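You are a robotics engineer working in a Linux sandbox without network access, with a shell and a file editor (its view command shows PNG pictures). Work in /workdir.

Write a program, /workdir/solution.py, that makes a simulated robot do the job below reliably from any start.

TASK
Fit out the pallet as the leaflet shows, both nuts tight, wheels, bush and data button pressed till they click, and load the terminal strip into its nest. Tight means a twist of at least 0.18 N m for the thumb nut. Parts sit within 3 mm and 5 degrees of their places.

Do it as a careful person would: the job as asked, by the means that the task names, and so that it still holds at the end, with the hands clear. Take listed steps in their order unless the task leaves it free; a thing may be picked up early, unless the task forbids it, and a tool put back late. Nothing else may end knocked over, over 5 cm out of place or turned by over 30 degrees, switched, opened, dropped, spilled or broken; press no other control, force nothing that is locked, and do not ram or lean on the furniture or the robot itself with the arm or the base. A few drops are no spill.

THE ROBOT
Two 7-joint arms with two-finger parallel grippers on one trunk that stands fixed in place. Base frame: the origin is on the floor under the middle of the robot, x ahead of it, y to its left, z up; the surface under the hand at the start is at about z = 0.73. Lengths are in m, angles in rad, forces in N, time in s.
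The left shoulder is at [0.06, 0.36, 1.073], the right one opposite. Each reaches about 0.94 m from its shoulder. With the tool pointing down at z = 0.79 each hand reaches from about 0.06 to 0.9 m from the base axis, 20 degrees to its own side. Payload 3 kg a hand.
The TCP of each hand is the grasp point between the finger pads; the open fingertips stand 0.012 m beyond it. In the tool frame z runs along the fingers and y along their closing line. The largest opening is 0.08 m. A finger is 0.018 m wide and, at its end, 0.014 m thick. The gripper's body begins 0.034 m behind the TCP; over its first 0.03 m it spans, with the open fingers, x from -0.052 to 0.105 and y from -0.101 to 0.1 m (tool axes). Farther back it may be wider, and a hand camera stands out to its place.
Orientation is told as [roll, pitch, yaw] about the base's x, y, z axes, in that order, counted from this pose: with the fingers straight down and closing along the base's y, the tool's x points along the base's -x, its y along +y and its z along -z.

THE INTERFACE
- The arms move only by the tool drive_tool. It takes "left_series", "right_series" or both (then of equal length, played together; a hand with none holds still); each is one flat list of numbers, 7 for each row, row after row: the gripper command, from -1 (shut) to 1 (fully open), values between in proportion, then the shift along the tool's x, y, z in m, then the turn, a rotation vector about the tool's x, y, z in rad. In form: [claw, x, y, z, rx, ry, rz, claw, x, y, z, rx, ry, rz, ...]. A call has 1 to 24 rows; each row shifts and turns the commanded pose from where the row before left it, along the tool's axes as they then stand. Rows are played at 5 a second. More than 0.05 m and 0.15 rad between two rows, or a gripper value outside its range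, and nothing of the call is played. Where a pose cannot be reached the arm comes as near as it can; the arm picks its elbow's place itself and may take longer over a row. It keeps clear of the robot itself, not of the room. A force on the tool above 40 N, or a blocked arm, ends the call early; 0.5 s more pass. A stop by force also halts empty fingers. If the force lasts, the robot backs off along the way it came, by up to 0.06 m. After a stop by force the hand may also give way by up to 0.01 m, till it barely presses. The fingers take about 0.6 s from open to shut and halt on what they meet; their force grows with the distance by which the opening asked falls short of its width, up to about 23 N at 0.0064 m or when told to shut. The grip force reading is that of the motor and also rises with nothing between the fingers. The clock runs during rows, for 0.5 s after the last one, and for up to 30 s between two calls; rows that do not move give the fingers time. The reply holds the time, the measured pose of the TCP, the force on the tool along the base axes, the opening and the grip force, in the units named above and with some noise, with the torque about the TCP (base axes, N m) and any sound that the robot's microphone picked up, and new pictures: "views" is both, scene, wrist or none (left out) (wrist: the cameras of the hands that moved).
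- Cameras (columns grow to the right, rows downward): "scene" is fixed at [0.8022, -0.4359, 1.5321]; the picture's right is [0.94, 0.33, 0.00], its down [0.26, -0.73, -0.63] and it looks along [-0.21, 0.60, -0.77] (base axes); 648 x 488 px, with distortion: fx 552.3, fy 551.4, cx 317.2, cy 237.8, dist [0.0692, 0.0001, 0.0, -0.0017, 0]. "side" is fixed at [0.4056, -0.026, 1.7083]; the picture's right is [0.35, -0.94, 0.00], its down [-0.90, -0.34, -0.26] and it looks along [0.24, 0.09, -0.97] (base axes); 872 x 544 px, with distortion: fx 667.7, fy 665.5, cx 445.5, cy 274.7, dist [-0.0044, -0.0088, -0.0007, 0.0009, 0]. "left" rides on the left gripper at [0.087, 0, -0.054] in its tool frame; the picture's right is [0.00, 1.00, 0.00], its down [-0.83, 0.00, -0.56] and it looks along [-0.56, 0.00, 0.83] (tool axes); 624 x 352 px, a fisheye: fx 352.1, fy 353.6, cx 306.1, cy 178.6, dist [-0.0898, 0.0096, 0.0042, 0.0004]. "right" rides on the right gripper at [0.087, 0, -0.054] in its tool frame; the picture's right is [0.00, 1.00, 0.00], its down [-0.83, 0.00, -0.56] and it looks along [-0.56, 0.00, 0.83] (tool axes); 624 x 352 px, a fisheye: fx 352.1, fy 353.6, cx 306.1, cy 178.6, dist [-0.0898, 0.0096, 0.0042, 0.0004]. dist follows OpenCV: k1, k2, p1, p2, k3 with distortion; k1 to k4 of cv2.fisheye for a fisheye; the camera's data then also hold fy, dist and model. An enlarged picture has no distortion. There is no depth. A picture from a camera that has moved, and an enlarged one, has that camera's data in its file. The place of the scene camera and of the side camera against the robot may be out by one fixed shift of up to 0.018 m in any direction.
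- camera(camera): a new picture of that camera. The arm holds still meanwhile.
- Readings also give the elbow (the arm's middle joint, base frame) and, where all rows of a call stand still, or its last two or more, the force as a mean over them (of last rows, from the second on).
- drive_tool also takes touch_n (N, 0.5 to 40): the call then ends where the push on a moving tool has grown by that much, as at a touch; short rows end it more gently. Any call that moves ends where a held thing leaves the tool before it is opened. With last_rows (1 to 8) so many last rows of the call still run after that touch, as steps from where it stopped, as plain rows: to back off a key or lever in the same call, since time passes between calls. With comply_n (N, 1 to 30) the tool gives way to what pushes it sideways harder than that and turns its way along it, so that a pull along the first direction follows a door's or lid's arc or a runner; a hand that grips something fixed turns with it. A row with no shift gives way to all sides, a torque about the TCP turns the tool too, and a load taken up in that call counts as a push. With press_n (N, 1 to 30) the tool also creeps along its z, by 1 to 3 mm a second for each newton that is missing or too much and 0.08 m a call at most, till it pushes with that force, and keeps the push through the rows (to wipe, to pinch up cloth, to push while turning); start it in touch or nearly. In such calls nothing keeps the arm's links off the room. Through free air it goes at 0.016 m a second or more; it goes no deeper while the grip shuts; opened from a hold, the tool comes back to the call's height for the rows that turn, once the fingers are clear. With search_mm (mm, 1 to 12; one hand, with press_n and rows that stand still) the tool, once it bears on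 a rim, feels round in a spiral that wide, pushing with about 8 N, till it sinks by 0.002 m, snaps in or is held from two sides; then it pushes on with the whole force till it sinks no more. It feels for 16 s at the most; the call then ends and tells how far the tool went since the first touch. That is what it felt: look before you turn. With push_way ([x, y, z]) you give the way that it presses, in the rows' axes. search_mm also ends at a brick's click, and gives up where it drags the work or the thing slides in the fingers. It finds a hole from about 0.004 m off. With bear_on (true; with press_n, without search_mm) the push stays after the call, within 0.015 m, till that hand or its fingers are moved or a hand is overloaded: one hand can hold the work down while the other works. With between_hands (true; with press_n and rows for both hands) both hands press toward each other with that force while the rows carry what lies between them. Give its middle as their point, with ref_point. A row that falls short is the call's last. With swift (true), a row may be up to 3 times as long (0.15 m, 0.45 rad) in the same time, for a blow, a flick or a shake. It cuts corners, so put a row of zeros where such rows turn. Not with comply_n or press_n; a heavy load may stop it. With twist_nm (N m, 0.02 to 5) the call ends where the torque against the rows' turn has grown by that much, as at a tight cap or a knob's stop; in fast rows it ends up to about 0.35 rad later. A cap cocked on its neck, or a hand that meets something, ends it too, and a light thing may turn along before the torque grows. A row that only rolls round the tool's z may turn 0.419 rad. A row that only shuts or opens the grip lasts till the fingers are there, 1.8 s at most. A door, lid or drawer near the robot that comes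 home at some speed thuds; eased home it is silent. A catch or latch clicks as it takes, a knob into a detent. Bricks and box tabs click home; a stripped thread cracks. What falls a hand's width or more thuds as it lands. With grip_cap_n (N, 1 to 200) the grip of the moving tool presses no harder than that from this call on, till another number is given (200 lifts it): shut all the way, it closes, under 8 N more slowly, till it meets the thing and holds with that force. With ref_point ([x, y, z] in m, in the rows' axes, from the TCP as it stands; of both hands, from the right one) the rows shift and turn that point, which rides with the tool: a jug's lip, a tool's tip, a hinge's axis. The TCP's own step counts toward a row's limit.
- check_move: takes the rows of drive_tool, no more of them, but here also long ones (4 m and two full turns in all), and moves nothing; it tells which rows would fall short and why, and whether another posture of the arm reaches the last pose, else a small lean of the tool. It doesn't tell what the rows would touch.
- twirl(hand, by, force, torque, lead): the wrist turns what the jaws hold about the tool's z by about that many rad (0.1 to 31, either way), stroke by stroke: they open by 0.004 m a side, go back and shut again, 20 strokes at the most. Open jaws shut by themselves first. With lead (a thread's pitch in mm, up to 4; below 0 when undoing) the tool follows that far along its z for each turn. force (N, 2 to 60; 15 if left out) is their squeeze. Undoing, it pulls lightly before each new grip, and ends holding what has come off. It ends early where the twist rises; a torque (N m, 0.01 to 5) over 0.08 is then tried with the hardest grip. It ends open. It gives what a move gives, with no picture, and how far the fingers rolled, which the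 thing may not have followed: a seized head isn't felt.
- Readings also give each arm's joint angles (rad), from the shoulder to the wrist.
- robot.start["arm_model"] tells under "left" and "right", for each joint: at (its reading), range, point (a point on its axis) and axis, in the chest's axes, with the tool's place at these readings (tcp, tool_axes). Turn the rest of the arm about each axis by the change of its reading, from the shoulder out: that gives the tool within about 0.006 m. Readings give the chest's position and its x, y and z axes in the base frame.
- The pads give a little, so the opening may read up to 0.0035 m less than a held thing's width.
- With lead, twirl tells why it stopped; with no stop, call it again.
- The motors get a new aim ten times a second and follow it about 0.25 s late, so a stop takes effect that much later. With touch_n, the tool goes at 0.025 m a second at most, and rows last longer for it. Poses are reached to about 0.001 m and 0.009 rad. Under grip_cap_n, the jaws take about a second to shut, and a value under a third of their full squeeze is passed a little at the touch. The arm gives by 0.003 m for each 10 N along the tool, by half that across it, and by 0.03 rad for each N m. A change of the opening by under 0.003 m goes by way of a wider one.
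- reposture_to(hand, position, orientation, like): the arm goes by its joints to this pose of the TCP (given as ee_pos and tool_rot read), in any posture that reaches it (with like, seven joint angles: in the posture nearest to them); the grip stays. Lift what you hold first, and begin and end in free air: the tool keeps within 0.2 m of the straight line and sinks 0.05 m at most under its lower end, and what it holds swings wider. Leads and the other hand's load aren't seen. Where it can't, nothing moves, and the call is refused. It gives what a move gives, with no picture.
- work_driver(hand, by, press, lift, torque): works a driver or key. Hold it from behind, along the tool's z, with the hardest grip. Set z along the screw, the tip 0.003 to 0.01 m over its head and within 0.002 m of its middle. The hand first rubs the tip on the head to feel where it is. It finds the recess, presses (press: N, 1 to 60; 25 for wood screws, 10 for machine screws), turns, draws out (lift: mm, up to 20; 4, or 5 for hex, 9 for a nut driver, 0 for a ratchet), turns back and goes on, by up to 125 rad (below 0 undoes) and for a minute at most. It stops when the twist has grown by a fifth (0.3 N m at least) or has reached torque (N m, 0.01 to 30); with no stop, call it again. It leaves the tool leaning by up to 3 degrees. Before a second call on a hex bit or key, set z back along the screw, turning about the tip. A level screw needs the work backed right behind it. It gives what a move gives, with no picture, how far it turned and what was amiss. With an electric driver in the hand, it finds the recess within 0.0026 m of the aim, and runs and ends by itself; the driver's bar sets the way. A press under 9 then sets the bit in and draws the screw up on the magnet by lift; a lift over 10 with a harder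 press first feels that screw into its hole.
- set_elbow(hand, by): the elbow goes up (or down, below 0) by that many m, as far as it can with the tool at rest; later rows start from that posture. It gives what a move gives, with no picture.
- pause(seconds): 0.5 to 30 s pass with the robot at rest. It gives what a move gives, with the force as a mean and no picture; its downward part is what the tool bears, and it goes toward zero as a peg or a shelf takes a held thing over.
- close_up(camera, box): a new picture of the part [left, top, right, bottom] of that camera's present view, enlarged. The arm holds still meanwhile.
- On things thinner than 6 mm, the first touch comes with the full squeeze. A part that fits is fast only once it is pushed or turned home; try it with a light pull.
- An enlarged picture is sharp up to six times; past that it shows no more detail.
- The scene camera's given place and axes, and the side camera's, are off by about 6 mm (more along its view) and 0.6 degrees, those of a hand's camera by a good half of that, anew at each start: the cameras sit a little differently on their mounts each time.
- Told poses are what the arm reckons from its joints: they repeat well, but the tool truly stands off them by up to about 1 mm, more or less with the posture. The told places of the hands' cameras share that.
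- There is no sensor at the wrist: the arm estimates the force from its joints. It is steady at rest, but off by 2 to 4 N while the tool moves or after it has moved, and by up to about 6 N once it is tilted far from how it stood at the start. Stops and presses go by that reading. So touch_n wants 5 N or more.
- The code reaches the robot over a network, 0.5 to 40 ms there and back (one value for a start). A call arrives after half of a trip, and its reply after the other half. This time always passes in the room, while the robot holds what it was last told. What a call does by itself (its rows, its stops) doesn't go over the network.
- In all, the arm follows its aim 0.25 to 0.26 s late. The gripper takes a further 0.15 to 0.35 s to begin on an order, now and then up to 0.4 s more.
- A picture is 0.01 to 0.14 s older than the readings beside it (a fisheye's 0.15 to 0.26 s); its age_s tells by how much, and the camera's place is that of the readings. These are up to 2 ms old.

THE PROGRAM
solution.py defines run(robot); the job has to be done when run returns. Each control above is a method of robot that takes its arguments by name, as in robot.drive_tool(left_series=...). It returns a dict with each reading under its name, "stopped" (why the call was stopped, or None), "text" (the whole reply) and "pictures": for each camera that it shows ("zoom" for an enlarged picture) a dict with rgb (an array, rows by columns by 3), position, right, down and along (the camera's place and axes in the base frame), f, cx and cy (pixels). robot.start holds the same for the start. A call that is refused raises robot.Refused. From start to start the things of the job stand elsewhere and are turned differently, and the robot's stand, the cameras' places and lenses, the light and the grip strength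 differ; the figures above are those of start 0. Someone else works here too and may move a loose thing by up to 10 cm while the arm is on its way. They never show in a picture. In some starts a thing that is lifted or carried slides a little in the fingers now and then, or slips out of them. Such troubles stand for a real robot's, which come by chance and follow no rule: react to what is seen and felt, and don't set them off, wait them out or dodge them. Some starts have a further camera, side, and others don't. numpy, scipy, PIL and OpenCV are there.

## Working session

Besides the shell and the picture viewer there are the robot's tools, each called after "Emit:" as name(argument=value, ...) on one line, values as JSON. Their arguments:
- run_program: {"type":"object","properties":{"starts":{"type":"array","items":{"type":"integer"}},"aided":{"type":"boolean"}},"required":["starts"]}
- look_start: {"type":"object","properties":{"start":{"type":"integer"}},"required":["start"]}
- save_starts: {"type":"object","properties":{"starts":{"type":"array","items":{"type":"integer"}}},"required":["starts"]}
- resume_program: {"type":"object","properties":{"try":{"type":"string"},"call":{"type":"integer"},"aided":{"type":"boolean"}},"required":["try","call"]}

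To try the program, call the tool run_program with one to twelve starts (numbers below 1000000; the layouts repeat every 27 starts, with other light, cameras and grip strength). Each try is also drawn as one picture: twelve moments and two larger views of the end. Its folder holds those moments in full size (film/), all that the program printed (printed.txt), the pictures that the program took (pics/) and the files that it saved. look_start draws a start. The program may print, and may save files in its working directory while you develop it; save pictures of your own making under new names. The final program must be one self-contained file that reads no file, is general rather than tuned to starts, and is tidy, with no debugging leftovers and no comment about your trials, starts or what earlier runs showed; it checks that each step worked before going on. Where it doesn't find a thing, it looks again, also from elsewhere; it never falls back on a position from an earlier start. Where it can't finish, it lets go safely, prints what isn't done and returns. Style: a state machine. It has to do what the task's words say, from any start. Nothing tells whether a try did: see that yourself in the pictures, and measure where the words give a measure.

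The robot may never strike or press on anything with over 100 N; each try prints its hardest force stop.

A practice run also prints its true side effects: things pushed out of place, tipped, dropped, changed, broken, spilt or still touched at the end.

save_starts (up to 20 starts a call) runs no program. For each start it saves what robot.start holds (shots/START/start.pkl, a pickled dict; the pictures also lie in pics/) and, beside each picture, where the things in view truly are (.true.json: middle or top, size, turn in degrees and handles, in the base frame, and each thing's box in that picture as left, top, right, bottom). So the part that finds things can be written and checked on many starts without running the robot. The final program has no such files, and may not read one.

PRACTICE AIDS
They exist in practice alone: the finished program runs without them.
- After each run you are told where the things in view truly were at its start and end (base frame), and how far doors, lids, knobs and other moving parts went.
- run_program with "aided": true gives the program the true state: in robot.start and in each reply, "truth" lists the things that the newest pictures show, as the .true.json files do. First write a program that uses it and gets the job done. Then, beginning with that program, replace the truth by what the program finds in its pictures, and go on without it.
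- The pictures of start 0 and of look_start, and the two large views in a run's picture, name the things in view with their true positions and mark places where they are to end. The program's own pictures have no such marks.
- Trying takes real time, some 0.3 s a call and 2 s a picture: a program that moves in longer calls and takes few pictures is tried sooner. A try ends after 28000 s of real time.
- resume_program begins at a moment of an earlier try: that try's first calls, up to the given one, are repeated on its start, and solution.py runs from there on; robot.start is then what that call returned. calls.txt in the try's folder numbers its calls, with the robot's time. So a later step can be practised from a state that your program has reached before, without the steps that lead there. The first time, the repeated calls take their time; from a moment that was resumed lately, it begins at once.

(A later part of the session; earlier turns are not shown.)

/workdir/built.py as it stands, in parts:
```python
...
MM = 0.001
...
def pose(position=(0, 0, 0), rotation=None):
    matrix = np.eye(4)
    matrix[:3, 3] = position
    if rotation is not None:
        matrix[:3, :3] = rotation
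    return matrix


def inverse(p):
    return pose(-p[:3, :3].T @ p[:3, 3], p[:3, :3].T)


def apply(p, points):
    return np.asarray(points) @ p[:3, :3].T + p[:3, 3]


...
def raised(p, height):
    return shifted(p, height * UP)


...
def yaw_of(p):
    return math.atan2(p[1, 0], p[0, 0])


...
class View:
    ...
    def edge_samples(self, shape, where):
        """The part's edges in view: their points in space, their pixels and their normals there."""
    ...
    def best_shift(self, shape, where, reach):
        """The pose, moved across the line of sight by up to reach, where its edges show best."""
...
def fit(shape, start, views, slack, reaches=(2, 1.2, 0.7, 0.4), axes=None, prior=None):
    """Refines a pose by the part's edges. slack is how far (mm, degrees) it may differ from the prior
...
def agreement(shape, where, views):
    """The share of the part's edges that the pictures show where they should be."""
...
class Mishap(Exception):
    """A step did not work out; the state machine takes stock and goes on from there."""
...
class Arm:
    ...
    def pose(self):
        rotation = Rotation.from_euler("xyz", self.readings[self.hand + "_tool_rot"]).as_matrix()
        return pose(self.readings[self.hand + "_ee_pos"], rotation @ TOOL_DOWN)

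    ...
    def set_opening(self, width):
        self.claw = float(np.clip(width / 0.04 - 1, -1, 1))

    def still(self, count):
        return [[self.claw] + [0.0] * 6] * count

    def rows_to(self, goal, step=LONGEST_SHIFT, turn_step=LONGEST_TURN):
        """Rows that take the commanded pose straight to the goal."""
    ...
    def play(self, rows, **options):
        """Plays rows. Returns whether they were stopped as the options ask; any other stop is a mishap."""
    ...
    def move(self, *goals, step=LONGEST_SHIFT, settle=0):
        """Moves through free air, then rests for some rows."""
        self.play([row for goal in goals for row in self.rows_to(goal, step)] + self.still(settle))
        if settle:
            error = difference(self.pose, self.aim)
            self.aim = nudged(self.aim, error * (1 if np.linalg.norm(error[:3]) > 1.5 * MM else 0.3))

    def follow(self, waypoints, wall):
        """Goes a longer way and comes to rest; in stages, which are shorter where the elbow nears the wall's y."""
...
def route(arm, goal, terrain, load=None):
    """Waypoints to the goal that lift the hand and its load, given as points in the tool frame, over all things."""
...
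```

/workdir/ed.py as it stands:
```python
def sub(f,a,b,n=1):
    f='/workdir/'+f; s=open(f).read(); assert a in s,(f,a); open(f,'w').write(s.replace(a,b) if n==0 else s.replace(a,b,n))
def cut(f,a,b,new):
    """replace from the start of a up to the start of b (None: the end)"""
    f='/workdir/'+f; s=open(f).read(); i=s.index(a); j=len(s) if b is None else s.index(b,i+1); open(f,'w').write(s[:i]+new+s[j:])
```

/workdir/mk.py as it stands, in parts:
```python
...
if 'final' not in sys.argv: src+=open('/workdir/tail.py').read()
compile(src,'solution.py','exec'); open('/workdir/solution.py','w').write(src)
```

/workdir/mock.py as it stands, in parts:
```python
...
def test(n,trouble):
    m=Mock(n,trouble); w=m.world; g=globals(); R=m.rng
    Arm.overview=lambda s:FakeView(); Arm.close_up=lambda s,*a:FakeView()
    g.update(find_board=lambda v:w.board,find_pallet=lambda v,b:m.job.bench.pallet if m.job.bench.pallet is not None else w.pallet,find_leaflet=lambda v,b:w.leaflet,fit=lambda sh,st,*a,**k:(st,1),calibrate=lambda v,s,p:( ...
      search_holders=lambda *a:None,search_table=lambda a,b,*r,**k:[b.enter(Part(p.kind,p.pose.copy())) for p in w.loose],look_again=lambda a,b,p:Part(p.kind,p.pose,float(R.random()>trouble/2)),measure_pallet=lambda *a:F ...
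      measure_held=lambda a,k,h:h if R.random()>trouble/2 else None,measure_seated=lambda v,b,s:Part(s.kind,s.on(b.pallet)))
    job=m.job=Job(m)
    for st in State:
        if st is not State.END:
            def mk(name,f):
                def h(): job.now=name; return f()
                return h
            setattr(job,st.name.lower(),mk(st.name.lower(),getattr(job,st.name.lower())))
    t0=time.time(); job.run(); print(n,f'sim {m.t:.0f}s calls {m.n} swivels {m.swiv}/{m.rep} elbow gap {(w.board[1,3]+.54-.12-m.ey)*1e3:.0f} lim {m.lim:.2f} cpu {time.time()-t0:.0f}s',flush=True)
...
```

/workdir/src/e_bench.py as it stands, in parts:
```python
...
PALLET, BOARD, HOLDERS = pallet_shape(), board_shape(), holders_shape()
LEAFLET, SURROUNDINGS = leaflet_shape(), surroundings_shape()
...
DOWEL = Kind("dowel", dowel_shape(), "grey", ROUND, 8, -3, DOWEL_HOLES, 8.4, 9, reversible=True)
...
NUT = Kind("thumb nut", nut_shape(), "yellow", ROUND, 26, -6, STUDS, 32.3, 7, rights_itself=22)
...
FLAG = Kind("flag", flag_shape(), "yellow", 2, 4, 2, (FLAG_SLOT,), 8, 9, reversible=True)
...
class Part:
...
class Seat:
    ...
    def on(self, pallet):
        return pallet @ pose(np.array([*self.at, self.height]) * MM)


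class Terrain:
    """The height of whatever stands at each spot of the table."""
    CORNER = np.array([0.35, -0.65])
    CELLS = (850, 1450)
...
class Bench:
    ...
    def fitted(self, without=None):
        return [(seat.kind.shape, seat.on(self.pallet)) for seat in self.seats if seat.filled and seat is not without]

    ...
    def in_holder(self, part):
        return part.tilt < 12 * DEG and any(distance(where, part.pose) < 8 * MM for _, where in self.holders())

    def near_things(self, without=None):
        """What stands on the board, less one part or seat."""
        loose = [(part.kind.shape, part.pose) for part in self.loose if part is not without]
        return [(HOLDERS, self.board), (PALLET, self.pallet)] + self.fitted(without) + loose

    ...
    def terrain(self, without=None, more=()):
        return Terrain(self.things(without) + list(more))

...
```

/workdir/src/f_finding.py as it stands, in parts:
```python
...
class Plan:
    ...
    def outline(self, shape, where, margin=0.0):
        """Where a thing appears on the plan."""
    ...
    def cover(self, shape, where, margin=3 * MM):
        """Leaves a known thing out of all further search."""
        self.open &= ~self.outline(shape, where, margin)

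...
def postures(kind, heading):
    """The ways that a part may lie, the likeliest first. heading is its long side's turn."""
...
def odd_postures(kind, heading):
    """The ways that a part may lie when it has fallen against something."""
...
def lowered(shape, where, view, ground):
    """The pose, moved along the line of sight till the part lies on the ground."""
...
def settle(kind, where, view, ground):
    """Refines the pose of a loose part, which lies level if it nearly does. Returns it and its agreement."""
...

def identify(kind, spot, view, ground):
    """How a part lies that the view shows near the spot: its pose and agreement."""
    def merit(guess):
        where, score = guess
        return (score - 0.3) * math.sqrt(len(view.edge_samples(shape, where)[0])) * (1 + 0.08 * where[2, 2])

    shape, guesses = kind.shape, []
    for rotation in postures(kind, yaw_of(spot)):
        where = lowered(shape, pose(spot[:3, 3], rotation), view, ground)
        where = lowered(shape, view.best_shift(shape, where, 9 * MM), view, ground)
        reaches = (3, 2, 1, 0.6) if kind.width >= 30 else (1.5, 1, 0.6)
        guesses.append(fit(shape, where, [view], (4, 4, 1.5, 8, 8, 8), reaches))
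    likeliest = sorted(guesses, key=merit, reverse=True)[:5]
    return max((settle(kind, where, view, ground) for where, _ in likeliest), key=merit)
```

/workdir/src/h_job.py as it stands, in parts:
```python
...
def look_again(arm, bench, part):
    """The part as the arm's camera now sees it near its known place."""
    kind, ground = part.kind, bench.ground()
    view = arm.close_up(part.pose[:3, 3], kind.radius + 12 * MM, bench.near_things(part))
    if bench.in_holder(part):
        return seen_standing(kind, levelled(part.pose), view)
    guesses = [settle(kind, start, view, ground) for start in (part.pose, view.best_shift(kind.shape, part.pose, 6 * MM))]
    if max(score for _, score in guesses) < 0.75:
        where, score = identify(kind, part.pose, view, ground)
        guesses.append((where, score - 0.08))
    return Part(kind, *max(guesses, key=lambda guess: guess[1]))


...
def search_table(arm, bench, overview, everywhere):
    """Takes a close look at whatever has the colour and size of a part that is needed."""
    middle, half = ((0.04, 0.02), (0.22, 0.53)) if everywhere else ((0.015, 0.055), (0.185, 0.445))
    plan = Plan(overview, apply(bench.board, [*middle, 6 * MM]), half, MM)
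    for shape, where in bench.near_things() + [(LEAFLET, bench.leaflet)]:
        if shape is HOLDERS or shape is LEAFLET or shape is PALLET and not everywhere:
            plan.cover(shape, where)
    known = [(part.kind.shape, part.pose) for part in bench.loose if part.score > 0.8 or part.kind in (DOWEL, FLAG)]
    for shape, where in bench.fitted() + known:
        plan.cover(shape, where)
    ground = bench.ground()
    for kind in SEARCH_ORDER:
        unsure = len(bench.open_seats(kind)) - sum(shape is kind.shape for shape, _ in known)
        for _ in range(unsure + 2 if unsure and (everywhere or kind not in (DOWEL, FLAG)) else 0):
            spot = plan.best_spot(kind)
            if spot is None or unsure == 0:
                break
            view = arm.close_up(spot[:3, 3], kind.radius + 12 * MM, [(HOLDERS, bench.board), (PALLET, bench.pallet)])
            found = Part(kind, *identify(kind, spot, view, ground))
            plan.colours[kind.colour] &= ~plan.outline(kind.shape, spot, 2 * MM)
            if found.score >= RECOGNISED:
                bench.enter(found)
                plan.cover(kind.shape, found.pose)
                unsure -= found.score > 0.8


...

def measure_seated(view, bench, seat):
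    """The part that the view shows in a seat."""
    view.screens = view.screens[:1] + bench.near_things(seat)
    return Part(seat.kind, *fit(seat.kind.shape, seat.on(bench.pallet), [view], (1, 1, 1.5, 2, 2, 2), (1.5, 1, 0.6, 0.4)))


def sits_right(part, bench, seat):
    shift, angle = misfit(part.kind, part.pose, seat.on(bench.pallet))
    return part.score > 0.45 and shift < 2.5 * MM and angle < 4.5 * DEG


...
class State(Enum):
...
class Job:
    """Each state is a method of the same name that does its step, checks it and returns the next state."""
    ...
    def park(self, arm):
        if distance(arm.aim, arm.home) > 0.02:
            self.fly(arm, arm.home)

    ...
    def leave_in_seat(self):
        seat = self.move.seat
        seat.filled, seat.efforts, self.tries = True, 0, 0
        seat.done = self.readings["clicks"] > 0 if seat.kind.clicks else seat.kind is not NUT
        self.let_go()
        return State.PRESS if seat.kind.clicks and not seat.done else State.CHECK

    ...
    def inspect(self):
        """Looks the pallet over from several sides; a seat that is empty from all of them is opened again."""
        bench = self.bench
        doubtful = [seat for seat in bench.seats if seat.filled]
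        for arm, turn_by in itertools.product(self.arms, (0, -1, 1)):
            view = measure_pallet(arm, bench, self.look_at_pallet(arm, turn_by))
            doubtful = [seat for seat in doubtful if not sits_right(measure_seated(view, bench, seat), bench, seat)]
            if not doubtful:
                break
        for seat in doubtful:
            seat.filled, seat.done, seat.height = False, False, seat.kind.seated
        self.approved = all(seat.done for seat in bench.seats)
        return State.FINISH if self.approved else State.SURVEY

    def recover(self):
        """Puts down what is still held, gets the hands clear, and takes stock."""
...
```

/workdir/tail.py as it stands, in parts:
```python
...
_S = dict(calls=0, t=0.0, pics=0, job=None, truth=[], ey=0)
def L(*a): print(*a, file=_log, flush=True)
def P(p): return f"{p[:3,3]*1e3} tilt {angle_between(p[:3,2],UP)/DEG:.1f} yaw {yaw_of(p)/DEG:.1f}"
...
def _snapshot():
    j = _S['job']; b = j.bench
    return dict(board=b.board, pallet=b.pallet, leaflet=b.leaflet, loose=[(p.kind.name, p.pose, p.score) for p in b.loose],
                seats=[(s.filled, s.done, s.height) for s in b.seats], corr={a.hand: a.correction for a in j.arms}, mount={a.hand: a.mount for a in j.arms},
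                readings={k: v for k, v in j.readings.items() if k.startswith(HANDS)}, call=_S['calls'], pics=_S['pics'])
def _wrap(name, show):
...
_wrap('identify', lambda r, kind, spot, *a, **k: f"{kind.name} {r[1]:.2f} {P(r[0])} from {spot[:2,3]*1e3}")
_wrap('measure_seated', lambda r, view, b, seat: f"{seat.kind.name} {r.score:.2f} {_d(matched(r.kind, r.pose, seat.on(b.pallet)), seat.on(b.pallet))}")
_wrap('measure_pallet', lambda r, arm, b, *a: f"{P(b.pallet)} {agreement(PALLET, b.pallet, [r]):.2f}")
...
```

View /workdir/v/m.png

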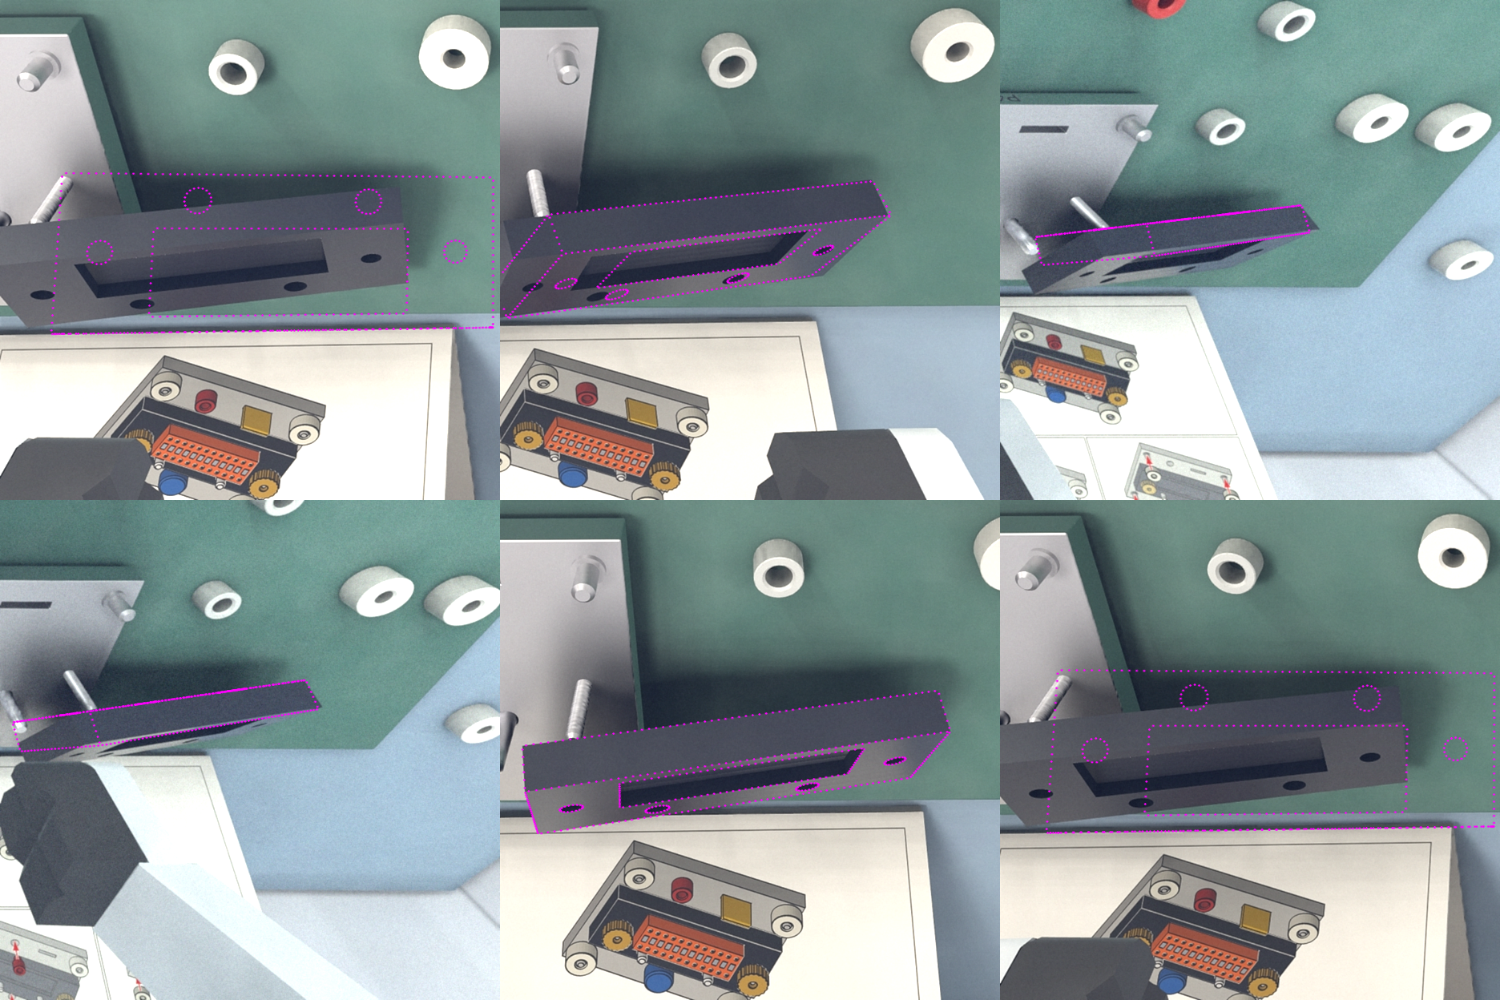

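```bash
cd /workdir && python - <<'E'
from ed import *
cut('src/f_finding.py','def identify(',None,'''def identify(kind, spot, view, ground, thorough):
    """How a part lies that the view shows near the spot: its pose and agreement."""
    def merit(guess):
        where, score = guess
        return (score - 0.3) * math.sqrt(len(view.edge_samples(shape, where)[0])) * (1 + 0.08 * where[2, 2])

    def search(rotations, reach, slack, reaches):
        guesses = []
        for rotation in rotations:
            where = lowered(shape, pose(spot[:3, 3], rotation), view, ground)
            where = lowered(shape, view.best_shift(shape, where, reach * MM), view, ground)
            guesses.append(fit(shape, where, [view], slack, reaches))
        likeliest = sorted(guesses, key=merit, reverse=True)[:5]
        return max((settle(kind, where, view, ground) for where, _ in likeliest), key=merit)

    shape, large = kind.shape, kind.width >= 30
    plain = search(postures(kind, yaw_of(spot)), 9, (4, 4, 1.5, 8, 8, 8), (3, 2, 1, 0.6) if large else (1.5, 1, 0.6))
    if plain[1] > 0.7 or not thorough:
        return plain
    odd = search(odd_postures(kind, yaw_of(spot)), 16, (6, 6, 10 if large else 2, 10, 10, 10),
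                 (6, 4, 2.5, 1.5, 1, 0.6) if large else (2, 1.5, 1, 0.6))
    return odd if odd[1] > max(0.75 if large else 0.65, plain[1] + 0.12) else plain
''')
sub('src/h_job.py','where, score = identify(kind, part.pose, view, ground)','where, score = identify(kind, part.pose, view, ground, thorough=True)')
sub('src/h_job.py','''    for shape, where in bench.near_things() + [(LEAFLET, bench.leaflet)]:
        if shape is HOLDERS or shape is LEAFLET or shape is PALLET and not everywhere:
            plan.cover(shape, where)
    known = [(part.kind.shape, part.pose) for part in bench.loose if part.score > 0.8 or part.kind in (DOWEL, FLAG)]
    for shape, where in bench.fitted() + known:
        plan.cover(shape, where)
''','''    known = [(part.kind.shape, part.pose) for part in bench.loose if part.score > 0.8 or bench.in_holder(part)]
    for shape, where in [(HOLDERS, bench.board), (LEAFLET, bench.leaflet), *bench.fitted(), *known]:
        plan.cover(shape, where)
    if not everywhere:
        plan.colours["white"] &= ~plan.outline(PALLET, bench.pallet, 3 * MM)
''')
sub('src/h_job.py','found = Part(kind, *identify(kind, spot, view, ground))','found = Part(kind, *identify(kind, spot, view, ground, thorough=everywhere))')
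cut('src/h_job.py','def measure_seated','def sits_right','''def measure_seated(view, bench, seat, lift=0):
    """The part that the view shows in a seat, or so many mm short of it."""
    view.screens = view.screens[:1] + bench.near_things(seat)
    start = raised(seat.on(bench.pallet), lift * MM)
    return Part(seat.kind, *fit(seat.kind.shape, start, [view], (1, 1, 1.5, 2, 2, 2), (1.5, 1, 0.6, 0.4)))


def fell_into(view, bench, seat):
    """Whether the view shows a part in a seat that was left open."""
    parts = [(measure_seated(view, bench, seat, lift), lift) for lift in ((0, 2.5, 5) if seat.kind.clicks else (0,))]
    return any(part.score > 0.65 and sits_right(Part(part.kind, raised(part.pose, -lift * MM)), bench, seat)
               for part, lift in parts)


''')
sub('src/h_job.py','''            if not doubtful:
                break
        for seat in doubtful:
            seat.filled, seat.done, seat.height = False, False, seat.kind.seated
''','''            if not doubtful:
                break
        last = self.move and self.move.seat
        if last and not last.filled and fell_into(view, bench, last):
            last.fill(clicked=False)
        for seat in doubtful:
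            seat.filled, seat.done, seat.height = False, False, seat.kind.seated
''')
sub('src/h_job.py','''        seat.filled, seat.efforts, self.tries = True, 0, 0
        seat.done = self.readings["clicks"] > 0 if seat.kind.clicks else seat.kind is not NUT
''','''        seat.fill(self.readings["clicks"] > 0)
        self.tries = 0
''')
sub('src/e_bench.py','''        return pallet @ pose(np.array([*self.at, self.height]) * MM)
''','''        return pallet @ pose(np.array([*self.at, self.height]) * MM)

    def fill(self, clicked):
        self.filled, self.efforts = True, 0
        self.done = clicked if self.kind.clicks else self.kind is not NUT
''')
sub('tail.py',"_wrap('measure_seated', lambda r, view, b, seat:","_wrap('measure_seated', lambda r, view, b, seat, *a:")
sub('tail.py',"call=_S['calls'], pics=_S['pics'])","call=_S['calls'], pics=_S['pics'], truth=_S['truth'])")
sub('mock.py',"measure_seated=lambda v,b,s:Part(s.kind,s.on(b.pallet))","measure_seated=lambda v,b,s:Part(s.kind,s.on(b.pallet)),fell_into=lambda *a:False")
E
grep -n "self.move.seat\|move.seat" src/h_job.py | head -20
cat > drop.py <<'E'


# ---- practice only: lets parts go on the way, to exercise the recovery
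_rng = np.random.default_rng(); _carry = Job.carry; _grasp = Job.grasp; _recover = Job.recover; _D = dict(fresh=False, n=0, row=0, done=-1, kinds=[])
_P = {'dowel': .22, 'nest': .5, 'thumb nut': .22, 'wheel': .1, 'data button': .35, 'bush': .35, 'flag': .4, 'terminal strip': .5}
def _g(self):
    r = _grasp(self); _D['fresh'] = True; return r
def _c(self):
    fresh, _D['fresh'] = _D['fresh'], False
    m = self.move; arm, kind = m.arm, m.part.kind
    if fresh and kind.name not in _D['kinds'] and _rng.random() < _P[kind.name]:
        _D['kinds'].append(kind.name); _D['row'] = -1
        for o in self.arms:
            if o is not arm: self.park(o)
        way = route(arm, raised(m.target, (kind.travel + 12) * MM) @ inverse(self.held), self.bench.terrain(), apply(self.held, kind.shape.skin))
        k = min(len(way), 1 + int(_rng.random() * (len(way) + 1)))
        arm.follow(way[:k], self.bench.wall); at = arm.pose @ self.held
        arm.set_opening(arm.opening + .009)
        try: arm.play(arm.still(2) + ([] if k == len(way) or _rng.random() < .5 else arm.rows_to(way[k], .02)) + arm.still(3))
        except Mishap: pass
        self.held = None
        L(f"[{_S['calls']} p{_S['pics']}] 0s DROP\n  MISHAP DROPPED {kind.name} {k}/{len(way)} at {P(at)}")
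        raise Mishap('dropped on purpose')
    return _carry(self)
def _r(self):
    done = sum(s.done for s in self.bench.seats)
    _D['row'] = _D['row'] + 1 if done == _D['done'] else min(_D['row'], 0) + 1; _D['done'] = done
    if _D['row'] > 3: return State.GIVE_UP
    return _recover(self)
Job.carry, Job.grasp, Job.recover = _c, _g, _r
E
sed -i "s|^compile(src|if 'drop' in sys.argv: src+=open('/workdir/drop.py').read()\ncompile(src|" mk.py; python mock.py 0.1 3 2>&1 | tail -3; python mk.py drop
```

```text
357:        if held is None and move.seat:
360:        if not move.seat:
364:        target = move.seat.on(bench.pallet)
409:        seat = self.move.seat
439:        bench, seat = self.bench, self.move.seat
508:        last = self.move and self.move.seat
520:        if self.held is not None and self.move.seat and self.readings["clicks"]:
541:        move.target, move.seat = target, None
APPROACH: the terminal strip is not where it was
The pallet is fitted out.
3 sim 838s calls 487 swivels 8/28 elbow gap 63 lim 0.30 cpu 14s
```

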